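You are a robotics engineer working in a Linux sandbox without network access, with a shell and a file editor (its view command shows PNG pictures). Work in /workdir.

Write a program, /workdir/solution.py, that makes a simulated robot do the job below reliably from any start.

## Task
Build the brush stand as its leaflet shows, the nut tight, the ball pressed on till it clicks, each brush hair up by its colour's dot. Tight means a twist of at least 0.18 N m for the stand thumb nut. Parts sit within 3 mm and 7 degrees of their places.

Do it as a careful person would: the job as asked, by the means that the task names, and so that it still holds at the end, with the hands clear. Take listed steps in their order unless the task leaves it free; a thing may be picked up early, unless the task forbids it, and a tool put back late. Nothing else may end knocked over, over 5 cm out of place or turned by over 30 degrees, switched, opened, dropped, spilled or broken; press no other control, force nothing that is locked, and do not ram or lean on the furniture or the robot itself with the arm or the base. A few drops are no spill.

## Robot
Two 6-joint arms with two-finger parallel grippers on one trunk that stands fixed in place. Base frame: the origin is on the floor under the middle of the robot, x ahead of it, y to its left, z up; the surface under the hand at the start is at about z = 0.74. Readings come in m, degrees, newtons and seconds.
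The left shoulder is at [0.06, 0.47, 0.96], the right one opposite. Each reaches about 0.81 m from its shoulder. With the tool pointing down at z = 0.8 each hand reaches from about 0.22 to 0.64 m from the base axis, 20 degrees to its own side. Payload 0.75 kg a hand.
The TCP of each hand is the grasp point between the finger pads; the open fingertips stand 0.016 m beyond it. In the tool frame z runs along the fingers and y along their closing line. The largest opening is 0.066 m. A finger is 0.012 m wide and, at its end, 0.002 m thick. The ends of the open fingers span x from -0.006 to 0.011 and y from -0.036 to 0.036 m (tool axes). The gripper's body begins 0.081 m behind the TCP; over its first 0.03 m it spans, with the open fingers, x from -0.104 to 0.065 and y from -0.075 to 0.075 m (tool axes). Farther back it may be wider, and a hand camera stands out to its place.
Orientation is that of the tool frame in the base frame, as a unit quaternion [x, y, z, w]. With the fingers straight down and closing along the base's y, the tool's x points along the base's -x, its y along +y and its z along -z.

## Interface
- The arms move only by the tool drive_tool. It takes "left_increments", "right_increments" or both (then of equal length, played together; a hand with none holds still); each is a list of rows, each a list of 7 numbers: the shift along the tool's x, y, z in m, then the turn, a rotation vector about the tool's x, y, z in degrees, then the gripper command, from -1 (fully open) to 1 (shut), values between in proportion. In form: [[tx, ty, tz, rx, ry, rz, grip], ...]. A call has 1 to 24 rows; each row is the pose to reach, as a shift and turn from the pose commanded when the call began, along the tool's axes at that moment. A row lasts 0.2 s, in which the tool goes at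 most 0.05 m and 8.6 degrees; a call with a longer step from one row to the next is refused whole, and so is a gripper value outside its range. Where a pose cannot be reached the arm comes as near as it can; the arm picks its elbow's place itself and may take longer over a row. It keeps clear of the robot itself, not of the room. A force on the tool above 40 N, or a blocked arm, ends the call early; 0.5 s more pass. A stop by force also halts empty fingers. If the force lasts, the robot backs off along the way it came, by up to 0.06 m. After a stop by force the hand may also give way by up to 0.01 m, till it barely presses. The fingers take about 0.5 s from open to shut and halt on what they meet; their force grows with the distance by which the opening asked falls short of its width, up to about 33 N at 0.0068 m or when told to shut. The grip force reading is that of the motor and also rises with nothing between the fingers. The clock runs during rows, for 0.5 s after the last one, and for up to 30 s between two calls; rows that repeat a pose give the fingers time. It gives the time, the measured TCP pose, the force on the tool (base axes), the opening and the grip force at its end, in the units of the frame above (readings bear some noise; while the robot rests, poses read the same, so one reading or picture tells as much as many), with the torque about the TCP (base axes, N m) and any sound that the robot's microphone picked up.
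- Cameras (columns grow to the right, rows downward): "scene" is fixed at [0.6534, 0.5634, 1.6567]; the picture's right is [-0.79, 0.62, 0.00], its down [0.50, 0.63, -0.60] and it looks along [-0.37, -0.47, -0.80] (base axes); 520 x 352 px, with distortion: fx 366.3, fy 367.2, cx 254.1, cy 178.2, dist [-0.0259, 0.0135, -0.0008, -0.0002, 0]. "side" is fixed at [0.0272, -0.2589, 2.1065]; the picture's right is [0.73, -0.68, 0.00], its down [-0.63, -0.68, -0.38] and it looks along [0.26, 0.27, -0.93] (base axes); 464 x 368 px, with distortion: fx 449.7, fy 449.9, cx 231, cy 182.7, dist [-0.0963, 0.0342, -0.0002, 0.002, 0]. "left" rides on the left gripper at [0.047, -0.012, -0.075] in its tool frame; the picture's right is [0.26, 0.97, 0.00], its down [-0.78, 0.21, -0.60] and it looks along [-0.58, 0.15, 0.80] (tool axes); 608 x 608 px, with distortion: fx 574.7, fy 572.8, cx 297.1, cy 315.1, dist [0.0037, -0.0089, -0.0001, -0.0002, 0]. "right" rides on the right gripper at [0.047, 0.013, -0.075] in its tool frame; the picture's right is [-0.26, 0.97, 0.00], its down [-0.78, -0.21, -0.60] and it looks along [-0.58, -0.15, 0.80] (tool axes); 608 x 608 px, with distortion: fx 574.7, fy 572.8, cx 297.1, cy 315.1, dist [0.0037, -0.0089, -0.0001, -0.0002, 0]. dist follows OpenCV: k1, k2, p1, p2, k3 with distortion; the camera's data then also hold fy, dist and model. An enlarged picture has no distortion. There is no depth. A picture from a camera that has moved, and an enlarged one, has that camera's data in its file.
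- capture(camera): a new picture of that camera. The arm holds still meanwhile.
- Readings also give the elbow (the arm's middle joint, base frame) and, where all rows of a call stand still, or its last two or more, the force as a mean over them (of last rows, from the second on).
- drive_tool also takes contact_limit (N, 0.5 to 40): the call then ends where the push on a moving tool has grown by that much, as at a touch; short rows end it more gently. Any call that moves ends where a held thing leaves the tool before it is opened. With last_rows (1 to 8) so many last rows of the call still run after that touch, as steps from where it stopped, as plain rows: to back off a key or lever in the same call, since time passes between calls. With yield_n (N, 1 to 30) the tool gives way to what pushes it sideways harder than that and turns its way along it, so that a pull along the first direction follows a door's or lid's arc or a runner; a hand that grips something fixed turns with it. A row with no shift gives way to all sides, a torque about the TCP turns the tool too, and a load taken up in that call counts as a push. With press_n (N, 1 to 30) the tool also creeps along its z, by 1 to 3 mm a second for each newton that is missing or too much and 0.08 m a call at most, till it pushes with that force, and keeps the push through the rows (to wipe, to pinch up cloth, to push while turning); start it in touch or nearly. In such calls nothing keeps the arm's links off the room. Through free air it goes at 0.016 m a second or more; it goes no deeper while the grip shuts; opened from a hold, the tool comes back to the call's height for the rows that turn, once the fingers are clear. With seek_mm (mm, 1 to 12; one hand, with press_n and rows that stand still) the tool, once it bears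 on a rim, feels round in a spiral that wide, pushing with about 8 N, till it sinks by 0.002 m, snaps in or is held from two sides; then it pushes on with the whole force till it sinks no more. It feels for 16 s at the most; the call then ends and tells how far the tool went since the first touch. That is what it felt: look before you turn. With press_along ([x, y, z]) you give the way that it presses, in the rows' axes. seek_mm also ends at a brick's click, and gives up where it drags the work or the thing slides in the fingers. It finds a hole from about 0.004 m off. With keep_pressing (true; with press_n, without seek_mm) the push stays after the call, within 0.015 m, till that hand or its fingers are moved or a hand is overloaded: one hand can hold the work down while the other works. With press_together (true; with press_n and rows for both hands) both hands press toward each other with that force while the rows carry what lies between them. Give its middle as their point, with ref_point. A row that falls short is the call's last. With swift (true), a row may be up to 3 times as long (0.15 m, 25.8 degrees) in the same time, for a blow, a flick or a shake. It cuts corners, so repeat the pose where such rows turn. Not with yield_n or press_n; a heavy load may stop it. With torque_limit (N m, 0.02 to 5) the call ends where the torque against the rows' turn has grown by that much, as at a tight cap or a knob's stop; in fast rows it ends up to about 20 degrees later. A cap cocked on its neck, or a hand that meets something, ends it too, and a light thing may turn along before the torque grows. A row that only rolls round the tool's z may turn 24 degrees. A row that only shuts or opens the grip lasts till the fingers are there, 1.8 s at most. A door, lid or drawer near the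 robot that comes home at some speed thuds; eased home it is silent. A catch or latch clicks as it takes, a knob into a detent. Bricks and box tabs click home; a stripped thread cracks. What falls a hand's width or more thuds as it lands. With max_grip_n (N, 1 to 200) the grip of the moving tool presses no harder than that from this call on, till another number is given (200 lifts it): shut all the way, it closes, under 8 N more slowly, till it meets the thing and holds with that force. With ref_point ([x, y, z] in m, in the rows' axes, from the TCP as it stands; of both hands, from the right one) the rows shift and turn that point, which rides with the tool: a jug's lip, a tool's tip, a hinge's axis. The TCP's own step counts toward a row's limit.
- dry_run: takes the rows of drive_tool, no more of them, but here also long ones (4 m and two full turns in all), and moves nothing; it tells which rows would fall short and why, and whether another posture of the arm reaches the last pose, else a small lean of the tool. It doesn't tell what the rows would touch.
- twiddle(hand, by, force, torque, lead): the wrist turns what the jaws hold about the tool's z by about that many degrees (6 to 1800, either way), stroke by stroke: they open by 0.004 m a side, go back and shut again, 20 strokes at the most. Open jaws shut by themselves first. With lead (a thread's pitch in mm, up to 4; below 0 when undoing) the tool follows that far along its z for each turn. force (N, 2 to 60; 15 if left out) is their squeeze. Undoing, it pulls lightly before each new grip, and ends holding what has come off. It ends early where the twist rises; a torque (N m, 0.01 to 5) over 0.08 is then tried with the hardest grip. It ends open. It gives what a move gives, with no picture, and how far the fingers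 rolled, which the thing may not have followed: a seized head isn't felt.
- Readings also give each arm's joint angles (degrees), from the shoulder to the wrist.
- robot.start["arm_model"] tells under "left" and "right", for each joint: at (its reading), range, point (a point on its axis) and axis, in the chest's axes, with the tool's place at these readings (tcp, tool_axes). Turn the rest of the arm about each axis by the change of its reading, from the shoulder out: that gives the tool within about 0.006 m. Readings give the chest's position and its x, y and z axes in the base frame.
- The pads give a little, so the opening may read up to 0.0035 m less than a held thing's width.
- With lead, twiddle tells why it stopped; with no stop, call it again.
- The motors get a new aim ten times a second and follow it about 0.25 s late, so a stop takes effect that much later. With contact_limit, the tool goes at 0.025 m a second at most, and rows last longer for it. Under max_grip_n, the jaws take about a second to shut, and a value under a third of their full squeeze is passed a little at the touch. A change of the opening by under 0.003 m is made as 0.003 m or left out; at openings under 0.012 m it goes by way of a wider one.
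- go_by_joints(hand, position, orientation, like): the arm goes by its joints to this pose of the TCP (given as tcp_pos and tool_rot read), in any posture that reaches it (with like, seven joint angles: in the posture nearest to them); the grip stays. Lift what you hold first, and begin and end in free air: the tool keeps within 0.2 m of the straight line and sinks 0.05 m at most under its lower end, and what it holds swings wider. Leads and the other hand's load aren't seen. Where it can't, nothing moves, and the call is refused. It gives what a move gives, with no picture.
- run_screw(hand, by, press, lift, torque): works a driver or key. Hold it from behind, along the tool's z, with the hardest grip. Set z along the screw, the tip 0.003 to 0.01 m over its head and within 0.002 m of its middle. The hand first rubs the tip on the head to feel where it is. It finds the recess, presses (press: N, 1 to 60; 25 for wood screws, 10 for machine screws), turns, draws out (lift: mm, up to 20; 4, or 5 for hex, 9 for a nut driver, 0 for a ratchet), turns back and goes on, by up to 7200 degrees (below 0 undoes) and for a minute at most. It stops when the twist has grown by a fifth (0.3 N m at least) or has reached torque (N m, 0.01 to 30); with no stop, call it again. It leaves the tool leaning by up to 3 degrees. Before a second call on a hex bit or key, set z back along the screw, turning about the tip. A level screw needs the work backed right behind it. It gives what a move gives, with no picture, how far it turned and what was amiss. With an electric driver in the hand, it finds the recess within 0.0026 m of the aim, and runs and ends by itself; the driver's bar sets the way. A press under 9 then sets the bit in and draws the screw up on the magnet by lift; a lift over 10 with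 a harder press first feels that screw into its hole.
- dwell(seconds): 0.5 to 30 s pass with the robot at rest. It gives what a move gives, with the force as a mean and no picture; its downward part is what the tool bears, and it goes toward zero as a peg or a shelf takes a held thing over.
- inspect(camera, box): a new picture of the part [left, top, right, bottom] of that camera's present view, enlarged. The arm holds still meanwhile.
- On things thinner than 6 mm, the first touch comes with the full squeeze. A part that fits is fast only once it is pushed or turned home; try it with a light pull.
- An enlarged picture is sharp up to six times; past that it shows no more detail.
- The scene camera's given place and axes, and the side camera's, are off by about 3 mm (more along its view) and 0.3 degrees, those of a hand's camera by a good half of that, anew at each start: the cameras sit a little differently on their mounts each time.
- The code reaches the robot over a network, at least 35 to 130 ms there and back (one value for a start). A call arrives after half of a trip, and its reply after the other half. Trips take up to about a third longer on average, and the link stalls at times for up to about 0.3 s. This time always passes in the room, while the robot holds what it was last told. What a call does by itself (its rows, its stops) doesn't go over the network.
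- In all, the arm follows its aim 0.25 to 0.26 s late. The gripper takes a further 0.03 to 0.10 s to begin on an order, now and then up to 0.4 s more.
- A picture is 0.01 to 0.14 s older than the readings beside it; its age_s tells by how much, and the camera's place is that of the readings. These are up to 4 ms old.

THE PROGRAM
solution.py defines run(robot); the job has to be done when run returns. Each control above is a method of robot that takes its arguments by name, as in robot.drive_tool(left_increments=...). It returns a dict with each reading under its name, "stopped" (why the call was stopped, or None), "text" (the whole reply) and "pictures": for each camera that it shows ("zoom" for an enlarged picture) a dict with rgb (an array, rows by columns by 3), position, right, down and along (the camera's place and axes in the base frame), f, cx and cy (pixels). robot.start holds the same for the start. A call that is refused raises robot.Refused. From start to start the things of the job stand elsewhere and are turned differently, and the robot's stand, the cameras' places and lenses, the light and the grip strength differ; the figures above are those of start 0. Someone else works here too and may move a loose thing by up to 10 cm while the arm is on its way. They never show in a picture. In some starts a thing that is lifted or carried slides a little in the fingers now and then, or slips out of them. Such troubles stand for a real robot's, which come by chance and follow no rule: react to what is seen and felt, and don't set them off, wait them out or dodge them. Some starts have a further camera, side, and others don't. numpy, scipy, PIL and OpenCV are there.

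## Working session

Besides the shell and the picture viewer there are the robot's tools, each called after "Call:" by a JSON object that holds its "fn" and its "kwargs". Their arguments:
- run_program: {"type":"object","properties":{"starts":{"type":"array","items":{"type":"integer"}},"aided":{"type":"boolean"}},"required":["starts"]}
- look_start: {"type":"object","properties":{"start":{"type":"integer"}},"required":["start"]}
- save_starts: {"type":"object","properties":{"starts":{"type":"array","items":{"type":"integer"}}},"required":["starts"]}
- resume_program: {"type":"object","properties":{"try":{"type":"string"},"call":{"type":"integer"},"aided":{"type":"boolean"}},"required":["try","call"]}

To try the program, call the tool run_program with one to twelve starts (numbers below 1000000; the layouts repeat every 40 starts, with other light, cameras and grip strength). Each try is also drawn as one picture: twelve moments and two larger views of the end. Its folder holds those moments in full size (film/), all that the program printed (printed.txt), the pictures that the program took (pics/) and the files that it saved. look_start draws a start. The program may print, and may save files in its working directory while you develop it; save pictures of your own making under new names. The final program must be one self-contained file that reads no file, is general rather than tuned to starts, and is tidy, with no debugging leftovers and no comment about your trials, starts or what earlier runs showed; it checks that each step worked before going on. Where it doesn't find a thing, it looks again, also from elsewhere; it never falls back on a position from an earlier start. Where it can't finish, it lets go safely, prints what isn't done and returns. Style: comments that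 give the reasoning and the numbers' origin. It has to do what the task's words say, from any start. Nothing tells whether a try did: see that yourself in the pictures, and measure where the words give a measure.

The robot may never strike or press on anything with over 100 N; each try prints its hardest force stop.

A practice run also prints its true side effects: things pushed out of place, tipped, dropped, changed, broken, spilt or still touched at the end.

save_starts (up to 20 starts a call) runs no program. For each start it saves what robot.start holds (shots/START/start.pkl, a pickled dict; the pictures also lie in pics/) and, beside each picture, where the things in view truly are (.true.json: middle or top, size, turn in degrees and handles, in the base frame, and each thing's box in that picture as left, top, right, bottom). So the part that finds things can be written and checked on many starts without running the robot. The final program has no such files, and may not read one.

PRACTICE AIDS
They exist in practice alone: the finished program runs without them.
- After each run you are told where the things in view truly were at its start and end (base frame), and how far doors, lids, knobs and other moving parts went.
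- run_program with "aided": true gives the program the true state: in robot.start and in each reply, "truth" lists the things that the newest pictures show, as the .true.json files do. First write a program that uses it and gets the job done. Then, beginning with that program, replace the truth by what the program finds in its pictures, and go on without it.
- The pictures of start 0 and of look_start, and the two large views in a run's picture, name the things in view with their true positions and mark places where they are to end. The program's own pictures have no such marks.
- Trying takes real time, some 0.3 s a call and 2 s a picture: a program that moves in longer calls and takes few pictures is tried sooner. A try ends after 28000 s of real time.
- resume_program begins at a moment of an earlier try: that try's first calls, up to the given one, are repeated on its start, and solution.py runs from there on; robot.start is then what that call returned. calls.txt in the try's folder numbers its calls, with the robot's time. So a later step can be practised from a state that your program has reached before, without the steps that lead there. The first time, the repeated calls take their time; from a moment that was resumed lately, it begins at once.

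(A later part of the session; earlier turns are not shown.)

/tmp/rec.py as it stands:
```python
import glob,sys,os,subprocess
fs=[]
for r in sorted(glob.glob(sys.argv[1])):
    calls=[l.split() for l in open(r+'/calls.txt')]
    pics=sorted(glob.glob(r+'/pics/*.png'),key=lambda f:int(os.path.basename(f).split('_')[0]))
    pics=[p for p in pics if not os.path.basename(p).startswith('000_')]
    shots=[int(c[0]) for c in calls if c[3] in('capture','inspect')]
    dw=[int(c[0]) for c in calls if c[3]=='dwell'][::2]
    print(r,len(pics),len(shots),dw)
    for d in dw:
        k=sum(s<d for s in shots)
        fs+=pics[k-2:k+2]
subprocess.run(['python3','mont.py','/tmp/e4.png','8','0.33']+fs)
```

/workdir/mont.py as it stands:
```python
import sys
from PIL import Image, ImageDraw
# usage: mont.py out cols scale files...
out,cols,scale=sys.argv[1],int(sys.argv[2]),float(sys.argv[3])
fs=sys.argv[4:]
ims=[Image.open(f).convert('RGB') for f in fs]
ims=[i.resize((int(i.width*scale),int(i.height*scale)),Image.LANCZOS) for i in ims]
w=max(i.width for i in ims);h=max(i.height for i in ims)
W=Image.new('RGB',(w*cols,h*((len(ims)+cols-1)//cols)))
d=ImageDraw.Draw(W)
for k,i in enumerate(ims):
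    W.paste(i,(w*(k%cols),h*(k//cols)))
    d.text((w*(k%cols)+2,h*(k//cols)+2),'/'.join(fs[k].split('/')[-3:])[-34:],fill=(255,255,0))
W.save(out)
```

Call:
{"fn": "run_program", "kwargs": {"starts": [3004,3009,3014,3019,3024,3029,3034,3039], "aided": false}}

```text
start 3004: the program ran to its end; ended at 2194 s after 1269 calls; force stops 0; side effects: none; picture: runs/058_start3004/film.png
truly, at the start (base frame, m): brush stand foot middle [0.465, -0.04, 0.825], turned -90.0 degrees; drip dish middle [0.36, 0.135, 0.76], turned -90.0 degrees; short sleeve middle [0.258, 0.078, 0.751], turned 87.0 degrees; socket disc middle [0.364, 0.336, 0.763], turned 146.0 degrees; long sleeve middle [0.576, -0.055, 0.769], turned -59.0 degrees; guide disc middle [0.519, 0.246, 0.761], turned 33.0 degrees; fibre washer middle [0.325, 0.005, 0.761], turned -90.0 degrees; red-handled brush middle [0.467, -0.268, 0.847], turned -90.0 degrees; orange-handled brush middle [0.377, -0.325, 0.847], turned -90.0 degrees; yellow-handled brush middle [0.464, -0.378, 0.847], turned -90.0 degrees; green-handled brush middle [0.377, -0.213, 0.847], turned -90.0 degrees; blue-handled brush middle [0.377, -0.377, 0.847], turned -90.0 degrees; purple-handled brush middle [0.467, -0.213, 0.847], turned -90.0 degrees; black-handled brush middle [0.377, -0.269, 0.847], turned -90.0 degrees; white-handled brush middle [0.465, -0.323, 0.847], turned -90.0 degrees; stand thumb nut middle [0.325, -0.06, 0.759], turned -90.0 degrees
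truly, at the end (base frame, m): brush stand foot middle [0.465, -0.041, 0.825], turned -91.0 degrees; drip dish middle [0.465, -0.042, 0.774], turned -90.0 degrees; short sleeve middle [0.465, -0.043, 0.789], turned 45.0 degrees; socket disc middle [0.465, -0.041, 0.807], turned -2.0 degrees; long sleeve middle [0.465, -0.041, 0.835], turned -72.0 degrees; guide disc middle [0.465, -0.041, 0.861], turned -91.0 degrees; fibre washer middle [0.464, -0.041, 0.871], turned -76.0 degrees; red-handled brush middle [0.501, -0.057, 0.894], turned -151.0 degrees; orange-handled brush middle [0.479, -0.079, 0.894], turned -39.0 degrees; yellow-handled brush middle [0.449, -0.079, 0.894], turned -120.0 degrees; green-handled brush middle [0.428, -0.056, 0.893], turned -111.0 degrees; blue-handled brush middle [0.429, -0.025, 0.893], turned -119.0 degrees; purple-handled brush middle [0.451, -0.004, 0.893], turned -10.0 degrees; black-handled brush middle [0.481, -0.005, 0.893], turned -24.0 degrees; white-handled brush middle [0.502, -0.027, 0.893], turned -179.0 degrees; stand thumb nut middle [0.465, -0.041, 0.88], turned 175.0 degrees
The nut took a twist of 0.32 N m.
The brush stand is built.

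start 3009: the program ran to its end; ended at 2094 s after 1244 calls; force stops 0; side effects: none; picture: runs/058_start3009/film.png
truly, at the start (base frame, m): brush stand foot middle [0.466, 0.046, 0.825], turned -91.0 degrees; drip dish middle [0.363, 0.222, 0.76], turned -91.0 degrees; short sleeve middle [0.27, 0.231, 0.751], turned -91.0 degrees; socket disc middle [0.308, 0.361, 0.763], turned -113.0 degrees; long sleeve middle [0.494, 0.264, 0.769], turned 125.0 degrees; guide disc middle [0.548, 0.366, 0.761], turned 112.0 degrees; fibre washer middle [0.326, 0.093, 0.761], turned -91.0 degrees; red-handled brush middle [0.466, -0.181, 0.847], turned -91.0 degrees; orange-handled brush middle [0.375, -0.238, 0.847], turned -91.0 degrees; yellow-handled brush middle [0.463, -0.293, 0.847], turned -91.0 degrees; green-handled brush middle [0.376, -0.126, 0.847], turned -91.0 degrees; blue-handled brush middle [0.374, -0.29, 0.847], turned -91.0 degrees; purple-handled brush middle [0.466, -0.127, 0.847], turned -91.0 degrees; black-handled brush middle [0.375, -0.182, 0.847], turned -91.0 degrees; white-handled brush middle [0.463, -0.237, 0.847], turned -91.0 degrees; stand thumb nut middle [0.349, 0.021, 0.759], turned 59.0 degrees
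truly, at the end (base frame, m): brush stand foot middle [0.464, 0.047, 0.825], turned -91.0 degrees; drip dish middle [0.464, 0.046, 0.774], turned -91.0 degrees; short sleeve middle [0.464, 0.046, 0.789], turned 102.0 degrees; socket disc middle [0.464, 0.047, 0.807], turned 88.0 degrees; guide disc middle [0.464, 0.047, 0.861], turned 89.0 degrees; fibre washer middle [0.465, 0.046, 0.871], turned -135.0 degrees; red-handled brush middle [0.5, 0.03, 0.893], turned -39.0 degrees; orange-handled brush middle [0.478, 0.009, 0.894], turned -20.0 degrees; yellow-handled brush middle [0.447, 0.01, 0.894], turned -141.0 degrees; green-handled brush middle [0.427, 0.032, 0.894], turned -131.0 degrees; blue-handled brush middle [0.428, 0.063, 0.893], turned -31.0 degrees; purple-handled brush middle [0.45, 0.084, 0.893], turned -42.0 degrees; black-handled brush middle [0.48, 0.083, 0.893], turned -31.0 degrees; white-handled brush middle [0.502, 0.061, 0.893], turned 179.0 degrees; stand thumb nut middle [0.464, 0.047, 0.88], turned -22.0 degrees; ball knob middle [0.464, 0.047, 0.9], turned 59.0 degrees
The nut took a twist of 0.32 N m.
The brush stand is built.

start 3014: the program ran to its end; ended at 2598 s after 1491 calls; force stops 0; side effects: none; picture: runs/058_start3014/film.png
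truly, at the start (base frame, m): brush stand foot middle [0.565, 0.054, 0.825], turned -89.0 degrees; drip dish middle [0.457, 0.227, 0.76], turned -89.0 degrees; short sleeve middle [0.531, -0.058, 0.759], turned 27.0 degrees; socket disc middle [0.492, 0.46, 0.762], turned -134.0 degrees; long sleeve middle [0.639, 0.161, 0.769], turned -134.0 degrees; guide disc middle [0.627, 0.305, 0.761], turned 38.0 degrees; fibre washer middle [0.424, 0.097, 0.761], turned -89.0 degrees; red-handled brush middle [0.572, -0.172, 0.847], turned -89.0 degrees; orange-handled brush middle [0.483, -0.232, 0.847], turned -89.0 degrees; yellow-handled brush middle [0.572, -0.284, 0.847], turned -89.0 degrees; green-handled brush middle [0.48, -0.12, 0.847], turned -89.0 degrees; blue-handled brush middle [0.484, -0.284, 0.847], turned -89.0 degrees; purple-handled brush middle [0.57, -0.118, 0.847], turned -89.0 degrees; black-handled brush middle [0.481, -0.176, 0.847], turned -89.0 degrees; white-handled brush middle [0.571, -0.229, 0.847], turned -89.0 degrees; stand thumb nut middle [0.425, 0.032, 0.759], turned -89.0 degrees
truly, at the end (base frame, m): brush stand foot middle [0.565, 0.055, 0.825], turned -89.0 degrees; drip dish middle [0.565, 0.055, 0.774], turned -89.0 degrees; short sleeve middle [0.565, 0.054, 0.789], turned 47.0 degrees; socket disc middle [0.565, 0.054, 0.807], turned 90.0 degrees; long sleeve middle [0.566, 0.054, 0.835], turned -145.0 degrees; guide disc middle [0.565, 0.055, 0.861], turned 0.0 degrees; fibre washer middle [0.565, 0.054, 0.871], turned -153.0 degrees; red-handled brush middle [0.602, 0.039, 0.893], turned -56.0 degrees; orange-handled brush middle [0.58, 0.018, 0.893], turned -39.0 degrees; yellow-handled brush middle [0.549, 0.017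, 0.893], turned -119.0 degrees; green-handled brush middle [0.528, 0.039, 0.893], turned -130.0 degrees; blue-handled brush middle [0.529, 0.07, 0.893], turned -139.0 degrees; purple-handled brush middle [0.55, 0.091, 0.893], turned -56.0 degrees; black-handled brush middle [0.58, 0.091, 0.893], turned -80.0 degrees; white-handled brush middle [0.602, 0.069, 0.893], turned -25.0 degrees; stand thumb nut middle [0.565, 0.055, 0.88], turned -137.0 degrees
The nut took a twist of 0.23 N m.
Trouble: something holds the right arm back
The brush stand is built.

start 3019: the program ran to its end; ended at 1979 s after 1224 calls; force stops 0; side effects: none; picture: runs/058_start3019/film.png
truly, at the start (base frame, m): brush stand foot middle [0.465, 0.01, 0.825], turned -90.0 degrees; drip dish middle [0.417, 0.178, 0.76], turned 63.0 degrees; short sleeve middle [0.254, 0.129, 0.751], turned -91.0 degrees; socket disc middle [0.368, 0.392, 0.763], turned 47.0 degrees; long sleeve middle [0.617, 0.026, 0.751], turned -88.0 degrees; guide disc middle [0.568, 0.278, 0.761], turned -179.0 degrees; fibre washer middle [0.325, 0.055, 0.761], turned -90.0 degrees; red-handled brush middle [0.467, -0.218, 0.847], turned -90.0 degrees; orange-handled brush middle [0.377, -0.275, 0.847], turned -90.0 degrees; yellow-handled brush middle [0.465, -0.329, 0.847], turned -90.0 degrees; green-handled brush middle [0.377, -0.163, 0.847], turned -90.0 degrees; blue-handled brush middle [0.377, -0.327, 0.847], turned -90.0 degrees; purple-handled brush middle [0.467, -0.163, 0.847], turned -90.0 degrees; black-handled brush middle [0.377, -0.219, 0.847], turned -90.0 degrees; white-handled brush middle [0.465, -0.273, 0.847], turned -90.0 degrees; stand thumb nut middle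 [0.345, -0.043, 0.759], turned -171.0 degrees
truly, at the end (base frame, m): brush stand foot middle [0.465, 0.01, 0.825], turned -90.0 degrees; drip dish middle [0.466, 0.009, 0.774], turned 0.0 degrees; short sleeve middle [0.466, 0.009, 0.789], turned -161.0 degrees; socket disc middle [0.465, 0.01, 0.807], turned -91.0 degrees; long sleeve middle [0.465, 0.009, 0.835], turned 37.0 degrees; guide disc middle [0.465, 0.01, 0.861], turned -180.0 degrees; fibre washer middle [0.465, 0.01, 0.871], turned -163.0 degrees; red-handled brush middle [0.502, -0.006, 0.894], turned -39.0 degrees; orange-handled brush middle [0.481, -0.027, 0.894], turned -30.0 degrees; yellow-handled brush middle [0.45, -0.027, 0.893], turned -65.0 degrees; green-handled brush middle [0.429, -0.006, 0.893], turned -124.0 degrees; blue-handled brush middle [0.429, 0.025, 0.893], turned -104.0 degrees; purple-handled brush middle [0.451, 0.047, 0.893], turned 3.0 degrees; black-handled brush middle [0.481, 0.046, 0.893], turned -10.0 degrees; white-handled brush middle [0.502, 0.025, 0.894], turned -180.0 degrees; stand thumb nut middle [0.465, 0.01, 0.88], turned 106.0 degrees
The nut took a twist of 0.24 N m.
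The brush stand is built.

start 3024: the program ran to its end; ended at 1909 s after 1182 calls; force stops 0; side effects: none; picture: runs/058_start3024/film.png
truly, at the start (base frame, m): brush stand foot middle [0.465, 0.06, 0.825], turned -90.0 degrees; drip dish middle [0.326, 0.226, 0.76], turned -149.0 degrees; short sleeve middle [0.607, 0.276, 0.747], turned 151.0 degrees; socket disc middle [0.36, 0.375, 0.763], turned -90.0 degrees; long sleeve middle [0.448, 0.388, 0.769], turned -123.0 degrees; guide disc middle [0.509, 0.291, 0.761], turned -10.0 degrees; fibre washer middle [0.325, 0.105, 0.761], turned -90.0 degrees; red-handled brush middle [0.467, -0.167, 0.847], turned -90.0 degrees; orange-handled brush middle [0.377, -0.225, 0.847], turned -90.0 degrees; yellow-handled brush middle [0.465, -0.279, 0.847], turned -90.0 degrees; green-handled brush middle [0.377, -0.113, 0.847], turned -90.0 degrees; blue-handled brush middle [0.377, -0.277, 0.847], turned -90.0 degrees; purple-handled brush middle [0.467, -0.113, 0.847], turned -90.0 degrees; black-handled brush middle [0.377, -0.169, 0.847], turned -90.0 degrees; white-handled brush middle [0.465, -0.223, 0.847], turned -90.0 degrees; stand thumb nut middle [0.325, 0.04, 0.759], turned -90.0 degrees
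truly, at the end (base frame, m): brush stand foot middle [0.464, 0.061, 0.825], turned -90.0 degrees; drip dish middle [0.464, 0.061, 0.774], turned -91.0 degrees; short sleeve middle [0.464, 0.06, 0.789], turned 139.0 degrees; socket disc middle [0.464, 0.061, 0.807], turned -1.0 degrees; long sleeve middle [0.464, 0.06, 0.835], turned 146.0 degrees; guide disc middle [0.464, 0.061, 0.861], turned 0.0 degrees; fibre washer middle [0.463, 0.06, 0.871], turned -134.0 degrees; red-handled brush middle [0.501, 0.046, 0.893], turned -170.0 degrees; orange-handled brush middle [0.479, 0.024, 0.893], turned -20.0 degrees; yellow-handled brush middle [0.449, 0.024, 0.893], turned -140.0 degrees; green-handled brush middle [0.427, 0.045, 0.893], turned -138.0 degrees; blue-handled brush middle [0.428, 0.076, 0.893], turned -31.0 degrees; purple-handled brush middle [0.449, 0.098, 0.893], turned -43.0 degrees; black-handled brush middle [0.48, 0.098, 0.893], turned -40.0 degrees; white-handled brush middle [0.501, 0.076, 0.894], turned -179.0 degrees; stand thumb nut middle [0.464, 0.061, 0.88], turned -163.0 degrees
The nut took a twist of 0.26 N m.
The brush stand is built.

start 3029: the program ran to its end; ended at 2023 s after 1229 calls; force stops 0; side effects: none; picture: runs/058_start3029/film.png
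truly, at the start (base frame, m): brush stand foot middle [0.472, 0.113, 0.825], turned -89.0 degrees; drip dish middle [0.365, 0.287, 0.76], turned -89.0 degrees; short sleeve middle [0.49, -0.014, 0.759], turned -77.0 degrees; socket disc middle [0.306, 0.448, 0.763], turned -81.0 degrees; long sleeve middle [0.409, 0.459, 0.769], turned -129.0 degrees; guide disc middle [0.507, 0.38, 0.761], turned 23.0 degrees; fibre washer middle [0.332, 0.156, 0.761], turned -89.0 degrees; red-handled brush middle [0.477, -0.116, 0.847], turned -89.0 degrees; orange-handled brush middle [0.388, -0.173, 0.847], turned -89.0 degrees; yellow-handled brush middle [0.477, -0.226, 0.847], turned -89.0 degrees; green-handled brush middle [0.386, -0.061, 0.847], turned -89.0 degrees; blue-handled brush middle [0.388, -0.225, 0.847], turned -89.0 degrees; purple-handled brush middle [0.476, -0.06, 0.847], turned -89.0 degrees; black-handled brush middle [0.387, -0.117, 0.847], turned -89.0 degrees; white-handled brush middle [0.475, -0.17, 0.847], turned -89.0 degrees; stand thumb nut middle [0.347, 0.07, 0.759], turned 53.0 degrees
truly, at the end (base frame, m): brush stand foot middle [0.471, 0.113, 0.825], turned -90.0 degrees; drip dish middle [0.471, 0.113, 0.774], turned -180.0 degrees; short sleeve middle [0.471, 0.112, 0.789], turned -29.0 degrees; socket disc middle [0.471, 0.113, 0.807], turned 179.0 degrees; long sleeve middle [0.471, 0.113, 0.835], turned 119.0 degrees; guide disc middle [0.471, 0.113, 0.861], turned 0.0 degrees; fibre washer middle [0.471, 0.113, 0.871], turned -122.0 degrees; red-handled brush middle [0.508, 0.098, 0.893], turned 8.0 degrees; orange-handled brush middle [0.485, 0.076, 0.894], turned -29.0 degrees; yellow-handled brush middle [0.455, 0.076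, 0.894], turned -151.0 degrees; green-handled brush middle [0.434, 0.098, 0.894], turned -9.0 degrees; blue-handled brush middle [0.434, 0.128, 0.894], turned -26.0 degrees; purple-handled brush middle [0.455, 0.15, 0.893], turned -31.0 degrees; black-handled brush middle [0.486, 0.15, 0.893], turned -30.0 degrees; white-handled brush middle [0.508, 0.129, 0.893], turned -25.0 degrees; stand thumb nut middle [0.471, 0.113, 0.88], turned -17.0 degrees
The nut took a twist of 0.32 N m.
The brush stand is built.

start 3034: the program ran to its end; ended at 2003 s after 1275 calls; force stops 0; side effects: none; picture: runs/058_start3034/film.png
truly, at the start (base frame, m): brush stand foot middle [0.523, 0.156, 0.825], turned -91.0 degrees; drip dish middle [0.422, 0.333, 0.76], turned -91.0 degrees; short sleeve middle [0.554, 0.028, 0.759], turned 173.0 degrees; socket disc middle [0.416, 0.502, 0.763], turned 11.0 degrees; long sleeve middle [0.543, 0.34, 0.769], turned -127.0 degrees; guide disc middle [0.605, 0.432, 0.761], turned -110.0 degrees; fibre washer middle [0.384, 0.204, 0.761], turned -91.0 degrees; red-handled brush middle [0.52, -0.072, 0.847], turned -91.0 degrees; orange-handled brush middle [0.429, -0.128, 0.847], turned -91.0 degrees; yellow-handled brush middle [0.516, -0.183, 0.847], turned -91.0 degrees; green-handled brush middle [0.431, -0.015, 0.847], turned -91.0 degrees; blue-handled brush middle [0.428, -0.179, 0.847], turned -91.0 degrees; purple-handled brush middle [0.521, -0.017, 0.847], turned -91.0 degrees; black-handled brush middle [0.43, -0.071, 0.847], turned -91.0 degrees; white-handled brush middle [0.517, -0.127, 0.847], turned -91.0 degrees; stand thumb nut middle [0.383, 0.139, 0.759], turned -91.0 degrees
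truly, at the end (base frame, m): brush stand foot middle [0.52, 0.155, 0.825], turned -92.0 degrees; drip dish middle [0.521, 0.155, 0.774], turned -93.0 degrees; short sleeve middle [0.52, 0.154, 0.789], turned -120.0 degrees; socket disc middle [0.52, 0.155, 0.807], turned -93.0 degrees; long sleeve middle [0.521, 0.155, 0.835], turned -171.0 degrees; guide disc middle [0.52, 0.155, 0.861], turned 178.0 degrees; fibre washer middle [0.52, 0.155, 0.872], turned -115.0 degrees; red-handled brush middle [0.557, 0.138, 0.894], turned 19.0 degrees; orange-handled brush middle [0.534, 0.117, 0.894], turned -41.0 degrees; yellow-handled brush middle [0.503, 0.118, 0.894], turned -71.0 degrees; green-handled brush middle [0.483, 0.142, 0.894], turned -51.0 degrees; blue-handled brush middle [0.484, 0.172, 0.894], turned -51.0 degrees; purple-handled brush middle [0.507, 0.192, 0.893], turned -35.0 degrees; black-handled brush middle [0.538, 0.191, 0.893], turned -56.0 degrees; white-handled brush middle [0.558, 0.168, 0.894], turned -41.0 degrees; stand thumb nut middle [0.52, 0.155, 0.88], turned -157.0 degrees
Trouble: the guide disc has slipped
The nut took a twist of 0.26 N m.
The brush stand is built.

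start 3039: the program ran to its end; ended at 2261 s after 1322 calls; force stops 0; side effects: none; picture: runs/058_start3039/film.png
truly, at the start (base frame, m): brush stand foot middle [0.465, 0.06, 0.825], turned -90.0 degrees; drip dish middle [0.359, 0.217, 0.76], turned -179.0 degrees; short sleeve middle [0.564, -0.076, 0.759], turned -179.0 degrees; socket disc middle [0.36, 0.459, 0.763], turned -172.0 degrees; long sleeve middle [0.586, -0.022, 0.769], turned -96.0 degrees; guide disc middle [0.504, 0.406, 0.761], turned 126.0 degrees; fibre washer middle [0.325, 0.105, 0.761], turned -90.0 degrees; red-handled brush middle [0.467, -0.167, 0.847], turned -90.0 degrees; orange-handled brush middle [0.377, -0.225, 0.847], turned -90.0 degrees; yellow-handled brush middle [0.465, -0.279, 0.847], turned -90.0 degrees; green-handled brush middle [0.377, -0.113, 0.847], turned -90.0 degrees; blue-handled brush middle [0.377, -0.277, 0.847], turned -90.0 degrees; purple-handled brush middle [0.467, -0.113, 0.847], turned -90.0 degrees; black-handled brush middle [0.377, -0.169, 0.847], turned -90.0 degrees; white-handled brush middle [0.465, -0.223, 0.847], turned -90.0 degrees; stand thumb nut middle [0.325, 0.04, 0.759], turned -90.0 degrees
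truly, at the end (base frame, m): brush stand foot middle [0.462, 0.06, 0.825], turned -90.0 degrees; drip dish middle [0.462, 0.06, 0.774], turned 179.0 degrees; short sleeve middle [0.463, 0.06, 0.789], turned 169.0 degrees; socket disc middle [0.462, 0.06, 0.807], turned -1.0 degrees; long sleeve middle [0.462, 0.06, 0.835], turned -71.0 degrees; guide disc middle [0.462, 0.06, 0.861], turned 0.0 degrees; fibre washer middle [0.463, 0.059, 0.871], turned -132.0 degrees; red-handled brush middle [0.499, 0.044, 0.894], turned -160.0 degrees; orange-handled brush middle [0.477, 0.023, 0.894], turned -22.0 degrees; yellow-handled brush middle [0.447, 0.023, 0.893], turned -140.0 degrees; green-handled brush middle [0.425, 0.045, 0.893], turned -141.0 degrees; blue-handled brush middle [0.425, 0.075, 0.893], turned -31.0 degrees; purple-handled brush middle [0.447, 0.097, 0.893], turned -43.0 degrees; black-handled brush middle [0.478, 0.097, 0.893], turned -40.0 degrees; white-handled brush middle [0.499, 0.075, 0.894], turned -180.0 degrees; stand thumb nut middle [0.462, 0.06, 0.88], turned -165.0 degrees
Trouble: the left arm can't go straight there
Trouble: the left arm can't go straight there
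The nut took a twist of 0.21 N m.
The brush stand is built.
```

```bash
cd /workdir && cat > ends.sh <<'E'
#!/bin/bash
# ends.sh out runs... : the last close-up of each run
out=$1; shift; fs=""
for r in "$@"; do fs="$fs $(ls $r/pics/*_zoom.png | awk -F/ '{split($NF,a,"_"); print a[1]+0, $0}' | sort -n | tail -1 | cut -d' ' -f2)"; done
python3 mont.py $out 4 0.5 $fs
E
./ends.sh /tmp/e1.png runs/058_*; python3 /tmp/rec.py 'runs/058_*'
```

```text
runs/058_start3004 272 272 []
runs/058_start3009 266 266 []
runs/058_start3014 310 310 [1047]
runs/058_start3019 270 270 []
runs/058_start3024 255 255 []
runs/058_start3029 264 264 []
runs/058_start3034 285 285 [297]
runs/058_start3039 280 280 [89, 102]
```

View /tmp/e1.png

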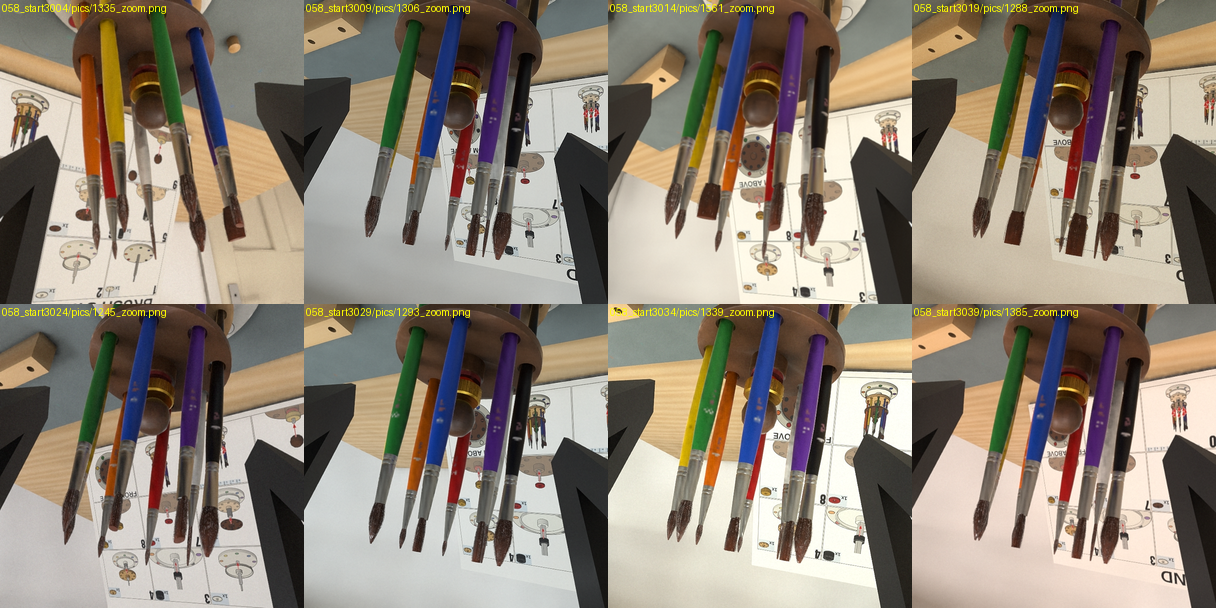

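View /tmp/e4.png

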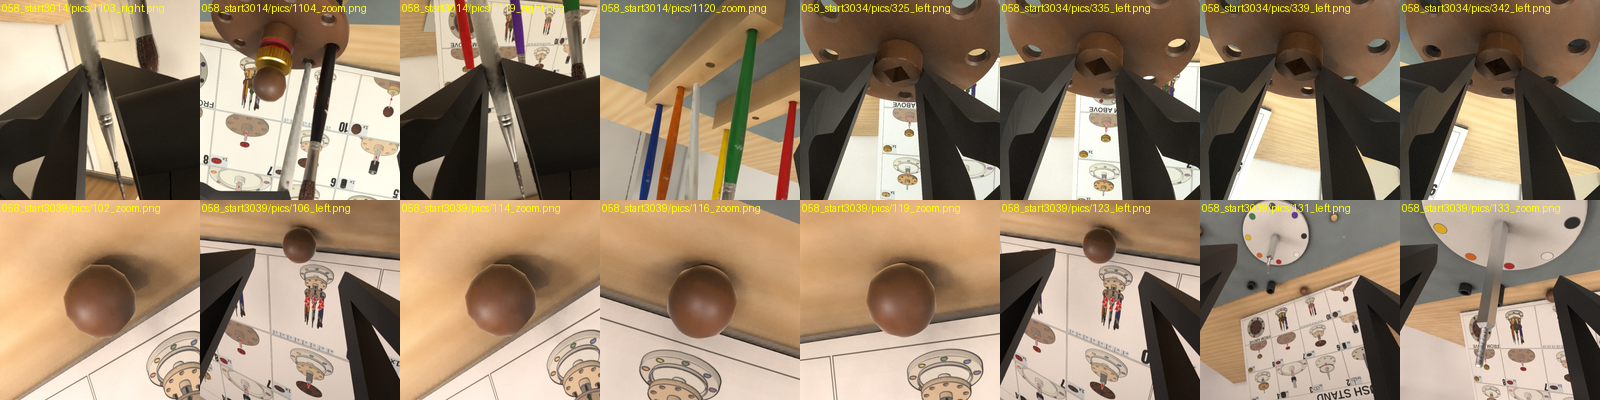

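Call:
{"fn": "run_program", "kwargs": {"starts": [4000,4005,4010,4015,4020,4025,4030,4035], "aided": false}}

```text
start 4000: the program ran to its end; ended at 2011 s after 1250 calls; force stops 0; side effects: none; picture: runs/059_start4000/film.png
truly, at the start (base frame, m): brush stand foot middle [0.472, 0.039, 0.825], turned -89.0 degrees; drip dish middle [0.373, 0.189, 0.76], turned 91.0 degrees; short sleeve middle [0.62, 0.163, 0.752], turned 92.0 degrees; socket disc middle [0.31, 0.404, 0.763], turned -130.0 degrees; long sleeve middle [0.587, 0.251, 0.769], turned -87.0 degrees; guide disc middle [0.467, 0.333, 0.761], turned 151.0 degrees; fibre washer middle [0.331, 0.082, 0.761], turned -89.0 degrees; red-handled brush middle [0.477, -0.187, 0.847], turned -89.0 degrees; orange-handled brush middle [0.388, -0.247, 0.847], turned -89.0 degrees; yellow-handled brush middle [0.476, -0.3, 0.847], turned -89.0 degrees; green-handled brush middle [0.386, -0.135, 0.847], turned -89.0 degrees; blue-handled brush middle [0.388, -0.299, 0.847], turned -89.0 degrees; purple-handled brush middle [0.476, -0.134, 0.847], turned -89.0 degrees; black-handled brush middle [0.387, -0.191, 0.847], turned -89.0 degrees; white-handled brush middle [0.475, -0.244, 0.847], turned -89.0 degrees; stand thumb nut middle [0.332, 0.017, 0.759], turned -89.0 degrees
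truly, at the end (base frame, m): brush stand foot middle [0.47, 0.037, 0.825], turned -91.0 degrees; drip dish middle [0.47, 0.037, 0.774], turned 89.0 degrees; short sleeve middle [0.47, 0.038, 0.789], turned 127.0 degrees; socket disc middle [0.47, 0.037, 0.807], turned 89.0 degrees; long sleeve middle [0.47, 0.037, 0.835], turned -109.0 degrees; guide disc middle [0.47, 0.037, 0.861], turned 90.0 degrees; fibre washer middle [0.47, 0.037, 0.871], turned -133.0 degrees; red-handled brush middle [0.507, 0.022, 0.893], turned -149.0 degrees; orange-handled brush middle [0.485, 0.0, 0.893], turned -30.0 degrees; yellow-handled brush middle [0.455, 0.0, 0.893], turned -131.0 degrees; green-handled brush middle [0.433, 0.022, 0.893], turned -127.0 degrees; blue-handled brush middle [0.433, 0.052, 0.893], turned -130.0 degrees; purple-handled brush middle [0.454, 0.074, 0.893], turned -41.0 degrees; black-handled brush middle [0.485, 0.074, 0.894], turned -41.0 degrees; white-handled brush middle [0.507, 0.052, 0.893], turned -179.0 degrees; stand thumb nut middle [0.47, 0.037, 0.88], turned -167.0 degrees
The nut took a twist of 0.21 N m.
The brush stand is built.

start 4005: the program ran to its end; ended at 2619 s after 1510 calls; force stops 0; side effects: none; picture: runs/059_start4005/film.png
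truly, at the start (base frame, m): brush stand foot middle [0.516, 0.065, 0.825], turned -89.0 degrees; drip dish middle [0.407, 0.238, 0.76], turned -89.0 degrees; short sleeve middle [0.623, -0.146, 0.759], turned 137.0 degrees; socket disc middle [0.338, 0.368, 0.763], turned 11.0 degrees; long sleeve middle [0.636, 0.217, 0.769], turned 34.0 degrees; guide disc middle [0.569, 0.391, 0.761], turned 82.0 degrees; fibre washer middle [0.375, 0.108, 0.761], turned -89.0 degrees; red-handled brush middle [0.522, -0.164, 0.847], turned -89.0 degrees; orange-handled brush middle [0.433, -0.222, 0.847], turned -89.0 degrees; yellow-handled brush middle [0.522, -0.274, 0.847], turned -89.0 degrees; green-handled brush middle [0.431, -0.109, 0.847], turned -89.0 degrees; blue-handled brush middle [0.434, -0.273, 0.847], turned -89.0 degrees; purple-handled brush middle [0.521, -0.108, 0.847], turned -89.0 degrees; black-handled brush middle [0.432, -0.165, 0.847], turned -89.0 degrees; white-handled brush middle [0.521, -0.218, 0.847], turned -89.0 degrees; stand thumb nut middle [0.376, 0.043, 0.759], turned -89.0 degrees
truly, at the end (base frame, m): brush stand foot middle [0.513, 0.065, 0.825], turned -89.0 degrees; drip dish middle [0.513, 0.065, 0.774], turned -91.0 degrees; short sleeve middle [0.514, 0.065, 0.789], turned 77.0 degrees; socket disc middle [0.513, 0.065, 0.807], turned -90.0 degrees; long sleeve middle [0.513, 0.065, 0.835], turned 13.0 degrees; guide disc middle [0.513, 0.065, 0.861], turned 0.0 degrees; fibre washer middle [0.514, 0.065, 0.871], turned -152.0 degrees; red-handled brush middle [0.551, 0.05, 0.894], turned 39.0 degrees; orange-handled brush middle [0.529, 0.029, 0.894], turned -37.0 degrees; yellow-handled brush middle [0.498, 0.029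, 0.893], turned -129.0 degrees; green-handled brush middle [0.476, 0.049, 0.893], turned -149.0 degrees; blue-handled brush middle [0.476, 0.08, 0.893], turned 50.0 degrees; purple-handled brush middle [0.498, 0.102, 0.893], turned -105.0 degrees; black-handled brush middle [0.528, 0.102, 0.893], turned -90.0 degrees; white-handled brush middle [0.55, 0.081, 0.893], turned -152.0 degrees; stand thumb nut middle [0.513, 0.065, 0.88], turned 180.0 degrees
The nut took a twist of 0.31 N m.
The brush stand is built.

start 4010: the program ran to its end; ended at 2243 s after 1248 calls; force stops 0; side effects: none; picture: runs/059_start4010/film.png
truly, at the start (base frame, m): brush stand foot middle [0.515, 0.004, 0.825], turned -90.0 degrees; drip dish middle [0.411, 0.179, 0.76], turned -90.0 degrees; short sleeve middle [0.549, 0.324, 0.759], turned -60.0 degrees; socket disc middle [0.364, 0.378, 0.763], turned 162.0 degrees; long sleeve middle [0.663, 0.083, 0.751], turned -87.0 degrees; guide disc middle [0.59, 0.23, 0.761], turned 178.0 degrees; fibre washer middle [0.375, 0.049, 0.761], turned -90.0 degrees; red-handled brush middle [0.517, -0.224, 0.847], turned -90.0 degrees; orange-handled brush middle [0.427, -0.281, 0.847], turned -90.0 degrees; yellow-handled brush middle [0.515, -0.335, 0.847], turned -90.0 degrees; green-handled brush middle [0.427, -0.169, 0.847], turned -90.0 degrees; blue-handled brush middle [0.427, -0.333, 0.847], turned -90.0 degrees; purple-handled brush middle [0.517, -0.169, 0.847], turned -90.0 degrees; black-handled brush middle [0.427, -0.225, 0.847], turned -90.0 degrees; white-handled brush middle [0.515, -0.279, 0.847], turned -90.0 degrees; stand thumb nut middle [0.375, -0.016, 0.759], turned -90.0 degrees
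truly, at the end (base frame, m): brush stand foot middle [0.514, 0.004, 0.825], turned -91.0 degrees; drip dish middle [0.514, 0.004, 0.774], turned 179.0 degrees; short sleeve middle [0.514, 0.004, 0.789], turned -133.0 degrees; socket disc middle [0.514, 0.004, 0.807], turned 88.0 degrees; long sleeve middle [0.514, 0.004, 0.835], turned -24.0 degrees; guide disc middle [0.514, 0.005, 0.861], turned 89.0 degrees; fibre washer middle [0.514, 0.005, 0.871], turned -75.0 degrees; red-handled brush middle [0.551, -0.011, 0.893], turned -40.0 degrees; orange-handled brush middle [0.528, -0.032, 0.893], turned -31.0 degrees; yellow-handled brush middle [0.498, -0.033, 0.894], turned -120.0 degrees; green-handled brush middle [0.476, -0.01, 0.894], turned -132.0 degrees; blue-handled brush middle [0.477, 0.02, 0.894], turned -141.0 degrees; purple-handled brush middle [0.499, 0.042, 0.893], turned -29.0 degrees; black-handled brush middle [0.53, 0.041, 0.893], turned -36.0 degrees; white-handled brush middle [0.551, 0.019, 0.893], turned -172.0 degrees; stand thumb nut middle [0.514, 0.004, 0.88], turned 173.0 degrees
The nut took a twist of 0.36 N m.
The brush stand is built.

start 4015: the program ran to its end; ended at 2253 s after 1334 calls; force stops 0; side effects: none; picture: runs/059_start4015/film.png
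truly, at the start (base frame, m): brush stand foot middle [0.505, 0.102, 0.825], turned -90.0 degrees; drip dish middle [0.385, 0.275, 0.76], turned 123.0 degrees; short sleeve middle [0.656, 0.182, 0.751], turned -87.0 degrees; socket disc middle [0.342, 0.462, 0.763], turned -171.0 degrees; long sleeve middle [0.568, 0.281, 0.769], turned -116.0 degrees; guide disc middle [0.577, 0.37, 0.761], turned -93.0 degrees; fibre washer middle [0.364, 0.146, 0.761], turned -90.0 degrees; red-handled brush middle [0.508, -0.126, 0.847], turned -90.0 degrees; orange-handled brush middle [0.418, -0.183, 0.847], turned -90.0 degrees; yellow-handled brush middle [0.507, -0.237, 0.847], turned -90.0 degrees; green-handled brush middle [0.418, -0.071, 0.847], turned -90.0 degrees; blue-handled brush middle [0.419, -0.235, 0.847], turned -90.0 degrees; purple-handled brush middle [0.508, -0.071, 0.847], turned -90.0 degrees; black-handled brush middle [0.418, -0.127, 0.847], turned -90.0 degrees; white-handled brush middle [0.506, -0.181, 0.847], turned -90.0 degrees; stand thumb nut middle [0.381, 0.064, 0.759], turned -135.0 degrees
truly, at the end (base frame, m): brush stand foot middle [0.504, 0.103, 0.825], turned -90.0 degrees; drip dish middle [0.504, 0.103, 0.774], turned 179.0 degrees; short sleeve middle [0.504, 0.103, 0.789], turned 26.0 degrees; socket disc middle [0.504, 0.103, 0.807], turned 89.0 degrees; long sleeve middle [0.504, 0.102, 0.835], turned -137.0 degrees; guide disc middle [0.504, 0.103, 0.861], turned -90.0 degrees; fibre washer middle [0.503, 0.102, 0.871], turned -136.0 degrees; red-handled brush middle [0.541, 0.087, 0.893], turned -102.0 degrees; orange-handled brush middle [0.519, 0.066, 0.893], turned -30.0 degrees; yellow-handled brush middle [0.489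, 0.066, 0.893], turned -131.0 degrees; green-handled brush middle [0.467, 0.088, 0.893], turned -140.0 degrees; blue-handled brush middle [0.467, 0.118, 0.893], turned -28.0 degrees; purple-handled brush middle [0.489, 0.14, 0.893], turned -33.0 degrees; black-handled brush middle [0.519, 0.139, 0.893], turned -30.0 degrees; white-handled brush middle [0.541, 0.118, 0.893], turned -37.0 degrees; stand thumb nut middle [0.504, 0.103, 0.88], turned 148.0 degrees
The nut took a twist of 0.30 N m.
The brush stand is built.

start 4020: the program ran to its end; ended at 4110 s after 2230 calls; force stops 2, the hardest at 40 N; side effects: none; picture: runs/059_start4020/film.png
truly, at the start (base frame, m): brush stand foot middle [0.505, 0.061, 0.825], turned -90.0 degrees; drip dish middle [0.4, 0.236, 0.76], turned -90.0 degrees; short sleeve middle [0.559, 0.181, 0.759], turned 139.0 degrees; socket disc middle [0.416, 0.451, 0.763], turned 30.0 degrees; long sleeve middle [0.61, 0.127, 0.769], turned 38.0 degrees; guide disc middle [0.584, 0.327, 0.761], turned -133.0 degrees; fibre washer middle [0.365, 0.106, 0.761], turned -90.0 degrees; red-handled brush middle [0.507, -0.166, 0.847], turned -90.0 degrees; orange-handled brush middle [0.417, -0.224, 0.847], turned -90.0 degrees; yellow-handled brush middle [0.504, -0.278, 0.847], turned -90.0 degrees; green-handled brush middle [0.417, -0.112, 0.847], turned -90.0 degrees; blue-handled brush middle [0.417, -0.276, 0.847], turned -90.0 degrees; purple-handled brush middle [0.507, -0.112, 0.847], turned -90.0 degrees; black-handled brush middle [0.417, -0.168, 0.847], turned -90.0 degrees; white-handled brush middle [0.505, -0.222, 0.847], turned -90.0 degrees; stand thumb nut middle [0.38, 0.008, 0.759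], turned 25.0 degrees
truly, at the end (base frame, m): brush stand foot middle [0.494, 0.057, 0.825], turned -92.0 degrees; drip dish middle [0.494, 0.057, 0.774], turned -93.0 degrees; short sleeve middle [0.494, 0.056, 0.789], turned 135.0 degrees; socket disc middle [0.494, 0.057, 0.807], turned -93.0 degrees; long sleeve middle [0.494, 0.057, 0.835], turned 24.0 degrees; guide disc middle [0.494, 0.057, 0.861], turned 177.0 degrees; fibre washer middle [0.494, 0.056, 0.871], turned -159.0 degrees; red-handled brush middle [0.529, 0.04, 0.893], turned 104.0 degrees; orange-handled brush middle [0.507, 0.019, 0.894], turned -57.0 degrees; yellow-handled brush middle [0.477, 0.02, 0.894], turned -142.0 degrees; green-handled brush middle [0.456, 0.043, 0.893], turned -138.0 degrees; blue-handled brush middle [0.458, 0.074, 0.893], turned -34.0 degrees; purple-handled brush middle [0.48, 0.094, 0.893], turned -44.0 degrees; black-handled brush middle [0.51, 0.094, 0.893], turned -36.0 degrees; white-handled brush middle [0.532, 0.071, 0.893], turned 87.0 degrees; stand thumb nut middle [0.494, 0.057, 0.88], turned -53.0 degrees
Trouble: something holds the right arm back
Trouble: something holds the right arm back
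The nut took a twist of 0.28 N m.
Trouble: something holds the right arm back
Trouble: something holds the right arm back
Trouble: something holds the right arm back
Trouble: something holds the right arm back
Trouble: the black brush has been moved
Trouble: the white brush has been moved
Trouble: the white brush is not where it should be
Trouble: the left arm did not get there
Trouble: the purple brush is not where it should be
Trouble: the red brush has been moved
Trouble: the red brush sticks on its way down
Trouble: the orange brush sticks on its way down
The brush stand is built.

start 4025: the program ran to its end; ended at 2678 s after 1558 calls; force stops 0; side effects: none; picture: runs/059_start4025/film.png
truly, at the start (base frame, m): brush stand foot middle [0.565, 0.06, 0.825], turned -90.0 degrees; drip dish middle [0.46, 0.235, 0.76], turned -90.0 degrees; short sleeve middle [0.556, 0.396, 0.759], turned -153.0 degrees; socket disc middle [0.451, 0.441, 0.763], turned 101.0 degrees; long sleeve middle [0.582, -0.06, 0.769], turned 31.0 degrees; guide disc middle [0.667, 0.259, 0.761], turned -123.0 degrees; fibre washer middle [0.425, 0.105, 0.761], turned -90.0 degrees; red-handled brush middle [0.567, -0.168, 0.847], turned -90.0 degrees; orange-handled brush middle [0.477, -0.225, 0.847], turned -90.0 degrees; yellow-handled brush middle [0.564, -0.279, 0.847], turned -90.0 degrees; green-handled brush middle [0.477, -0.113, 0.847], turned -90.0 degrees; blue-handled brush middle [0.477, -0.277, 0.847], turned -90.0 degrees; purple-handled brush middle [0.567, -0.113, 0.847], turned -90.0 degrees; black-handled brush middle [0.477, -0.169, 0.847], turned -90.0 degrees; white-handled brush middle [0.565, -0.223, 0.847], turned -90.0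 degrees; stand thumb nut middle [0.425, 0.04, 0.759], turned -90.0 degrees
truly, at the end (base frame, m): brush stand foot middle [0.565, 0.06, 0.825], turned -90.0 degrees; drip dish middle [0.566, 0.06, 0.774], turned -90.0 degrees; short sleeve middle [0.566, 0.059, 0.789], turned 125.0 degrees; socket disc middle [0.566, 0.06, 0.807], turned -1.0 degrees; long sleeve middle [0.566, 0.06, 0.835], turned 29.0 degrees; guide disc middle [0.566, 0.06, 0.861], turned 179.0 degrees; fibre washer middle [0.565, 0.059, 0.871], turned -146.0 degrees; red-handled brush middle [0.602, 0.044, 0.894], turned -41.0 degrees; orange-handled brush middle [0.58, 0.023, 0.894], turned -40.0 degrees; yellow-handled brush middle [0.549, 0.024, 0.893], turned -121.0 degrees; green-handled brush middle [0.528, 0.045, 0.893], turned -119.0 degrees; blue-handled brush middle [0.529, 0.076, 0.893], turned -64.0 degrees; purple-handled brush middle [0.551, 0.097, 0.893], turned -20.0 degrees; black-handled brush middle [0.582, 0.097, 0.893], turned -71.0 degrees; white-handled brush middle [0.603, 0.075, 0.893], turned -21.0 degrees; stand thumb nut middle [0.565, 0.06, 0.88], turned -140.0 degrees
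Trouble: something holds the right arm back
The nut took a twist of 0.25 N m.
Trouble: the stand has moved
Trouble: the green brush has been moved
The brush stand is built.

start 4030: the program ran to its end; ended at 2060 s after 1216 calls; force stops 0; side effects: none; picture: runs/059_start4030/film.png
truly, at the start (base frame, m): brush stand foot middle [0.461, 0.108, 0.825], turned -92.0 degrees; drip dish middle [0.361, 0.286, 0.76], turned -92.0 degrees; short sleeve middle [0.265, 0.308, 0.747], turned -122.0 degrees; socket disc middle [0.337, 0.506, 0.763], turned 115.0 degrees; long sleeve middle [0.607, 0.165, 0.757], turned -88.0 degrees; guide disc middle [0.495, 0.44, 0.761], turned -152.0 degrees; fibre washer middle [0.323, 0.157, 0.761], turned -92.0 degrees; red-handled brush middle [0.456, -0.119, 0.847], turned -92.0 degrees; orange-handled brush middle [0.365, -0.174, 0.847], turned -92.0 degrees; yellow-handled brush middle [0.451, -0.231, 0.847], turned -92.0 degrees; green-handled brush middle [0.368, -0.062, 0.847], turned -92.0 degrees; blue-handled brush middle [0.363, -0.226, 0.847], turned -92.0 degrees; purple-handled brush middle [0.458, -0.065, 0.847], turned -92.0 degrees; black-handled brush middle [0.366, -0.118, 0.847], turned -92.0 degrees; white-handled brush middle [0.453, -0.175, 0.847], turned -92.0 degrees; stand thumb nut middle [0.336, 0.069, 0.759], turned -74.0 degrees
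truly, at the end (base frame, m): brush stand foot middle [0.457, 0.109, 0.825], turned -92.0 degrees; drip dish middle [0.457, 0.109, 0.774], turned -93.0 degrees; short sleeve middle [0.456, 0.109, 0.789], turned -57.0 degrees; socket disc middle [0.457, 0.109, 0.807], turned -3.0 degrees; long sleeve middle [0.457, 0.11, 0.835], turned -102.0 degrees; guide disc middle [0.457, 0.109, 0.861], turned 177.0 degrees; fibre washer middle [0.457, 0.109, 0.871], turned -130.0 degrees; red-handled brush middle [0.493, 0.093, 0.893], turned 176.0 degrees; orange-handled brush middle [0.47, 0.071, 0.894], turned -11.0 degrees; yellow-handled brush middle [0.439, 0.073, 0.894], turned -162.0 degrees; green-handled brush middle [0.419, 0.096, 0.894], turned -11.0 degrees; blue-handled brush middle [0.421, 0.127, 0.893], turned -31.0 degrees; purple-handled brush middle [0.444, 0.146, 0.893], turned -42.0 degrees; black-handled brush middle [0.474, 0.145, 0.893], turned -21.0 degrees; white-handled brush middle [0.495, 0.122, 0.893], turned -164.0 degrees; stand thumb nut middle [0.457, 0.109, 0.88], turned -156.0 degrees
The nut took a twist of 0.28 N m.
The brush stand is built.

start 4035: the program ran to its end; ended at 2049 s after 1291 calls; force stops 0; side effects: none; picture: runs/059_start4035/film.png
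truly, at the start (base frame, m): brush stand foot middle [0.476, -0.073, 0.825], turned -91.0 degrees; drip dish middle [0.406, 0.084, 0.76], turned -166.0 degrees; short sleeve middle [0.528, 0.249, 0.759], turned -63.0 degrees; socket disc middle [0.335, 0.323, 0.763], turned -73.0 degrees; long sleeve middle [0.262, 0.225, 0.751], turned 89.0 degrees; guide disc middle [0.581, 0.131, 0.761], turned 88.0 degrees; fibre washer middle [0.336, -0.026, 0.761], turned -91.0 degrees; red-handled brush middle [0.476, -0.301, 0.847], turned -91.0 degrees; orange-handled brush middle [0.385, -0.357, 0.847], turned -91.0 degrees; yellow-handled brush middle [0.472, -0.412, 0.847], turned -91.0 degrees; green-handled brush middle [0.386, -0.245, 0.847], turned -91.0 degrees; blue-handled brush middle [0.384, -0.409, 0.847], turned -91.0 degrees; purple-handled brush middle [0.476, -0.246, 0.847], turned -91.0 degrees; black-handled brush middle [0.385, -0.3, 0.847], turned -91.0 degrees; white-handled brush middle [0.473, -0.356, 0.847], turned -91.0 degrees; stand thumb nut middle [0.356, -0.085, 0.759], turned -95.0 degrees
truly, at the end (base frame, m): brush stand foot middle [0.476, -0.072, 0.825], turned -91.0 degrees; drip dish middle [0.476, -0.072, 0.774], turned 180.0 degrees; short sleeve middle [0.476, -0.072, 0.789], turned -154.0 degrees; socket disc middle [0.476, -0.072, 0.807], turned 179.0 degrees; long sleeve middle [0.476, -0.073, 0.835], turned 85.0 degrees; guide disc middle [0.476, -0.072, 0.861], turned 90.0 degrees; fibre washer middle [0.476, -0.072, 0.871], turned -74.0 degrees; red-handled brush middle [0.513, -0.088, 0.893], turned -130.0 degrees; orange-handled brush middle [0.491, -0.109, 0.893], turned -41.0 degrees; yellow-handled brush middle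 [0.46, -0.109, 0.894], turned -20.0 degrees; green-handled brush middle [0.439, -0.087, 0.894], turned -41.0 degrees; blue-handled brush middle [0.44, -0.056, 0.894], turned 8.0 degrees; purple-handled brush middle [0.462, -0.035, 0.894], turned -22.0 degrees; black-handled brush middle [0.492, -0.035, 0.893], turned -65.0 degrees; white-handled brush middle [0.513, -0.057, 0.893], turned 161.0 degrees; stand thumb nut middle [0.476, -0.072, 0.88], turned 171.0 degrees
The nut took a twist of 0.30 N m.
The brush stand is built.
```

```bash
cd /workdir && ./ends.sh /tmp/e1.png runs/059_*; python3 /tmp/rec.py 'runs/059_start402*'
```

```text
runs/059_start4020 533 533 [93, 112, 843, 876, 946, 976, 1107, 1162, 1226, 1240, 1247, 1311, 1443, 1704]
runs/059_start4025 345 345 [89, 987, 1437]
```

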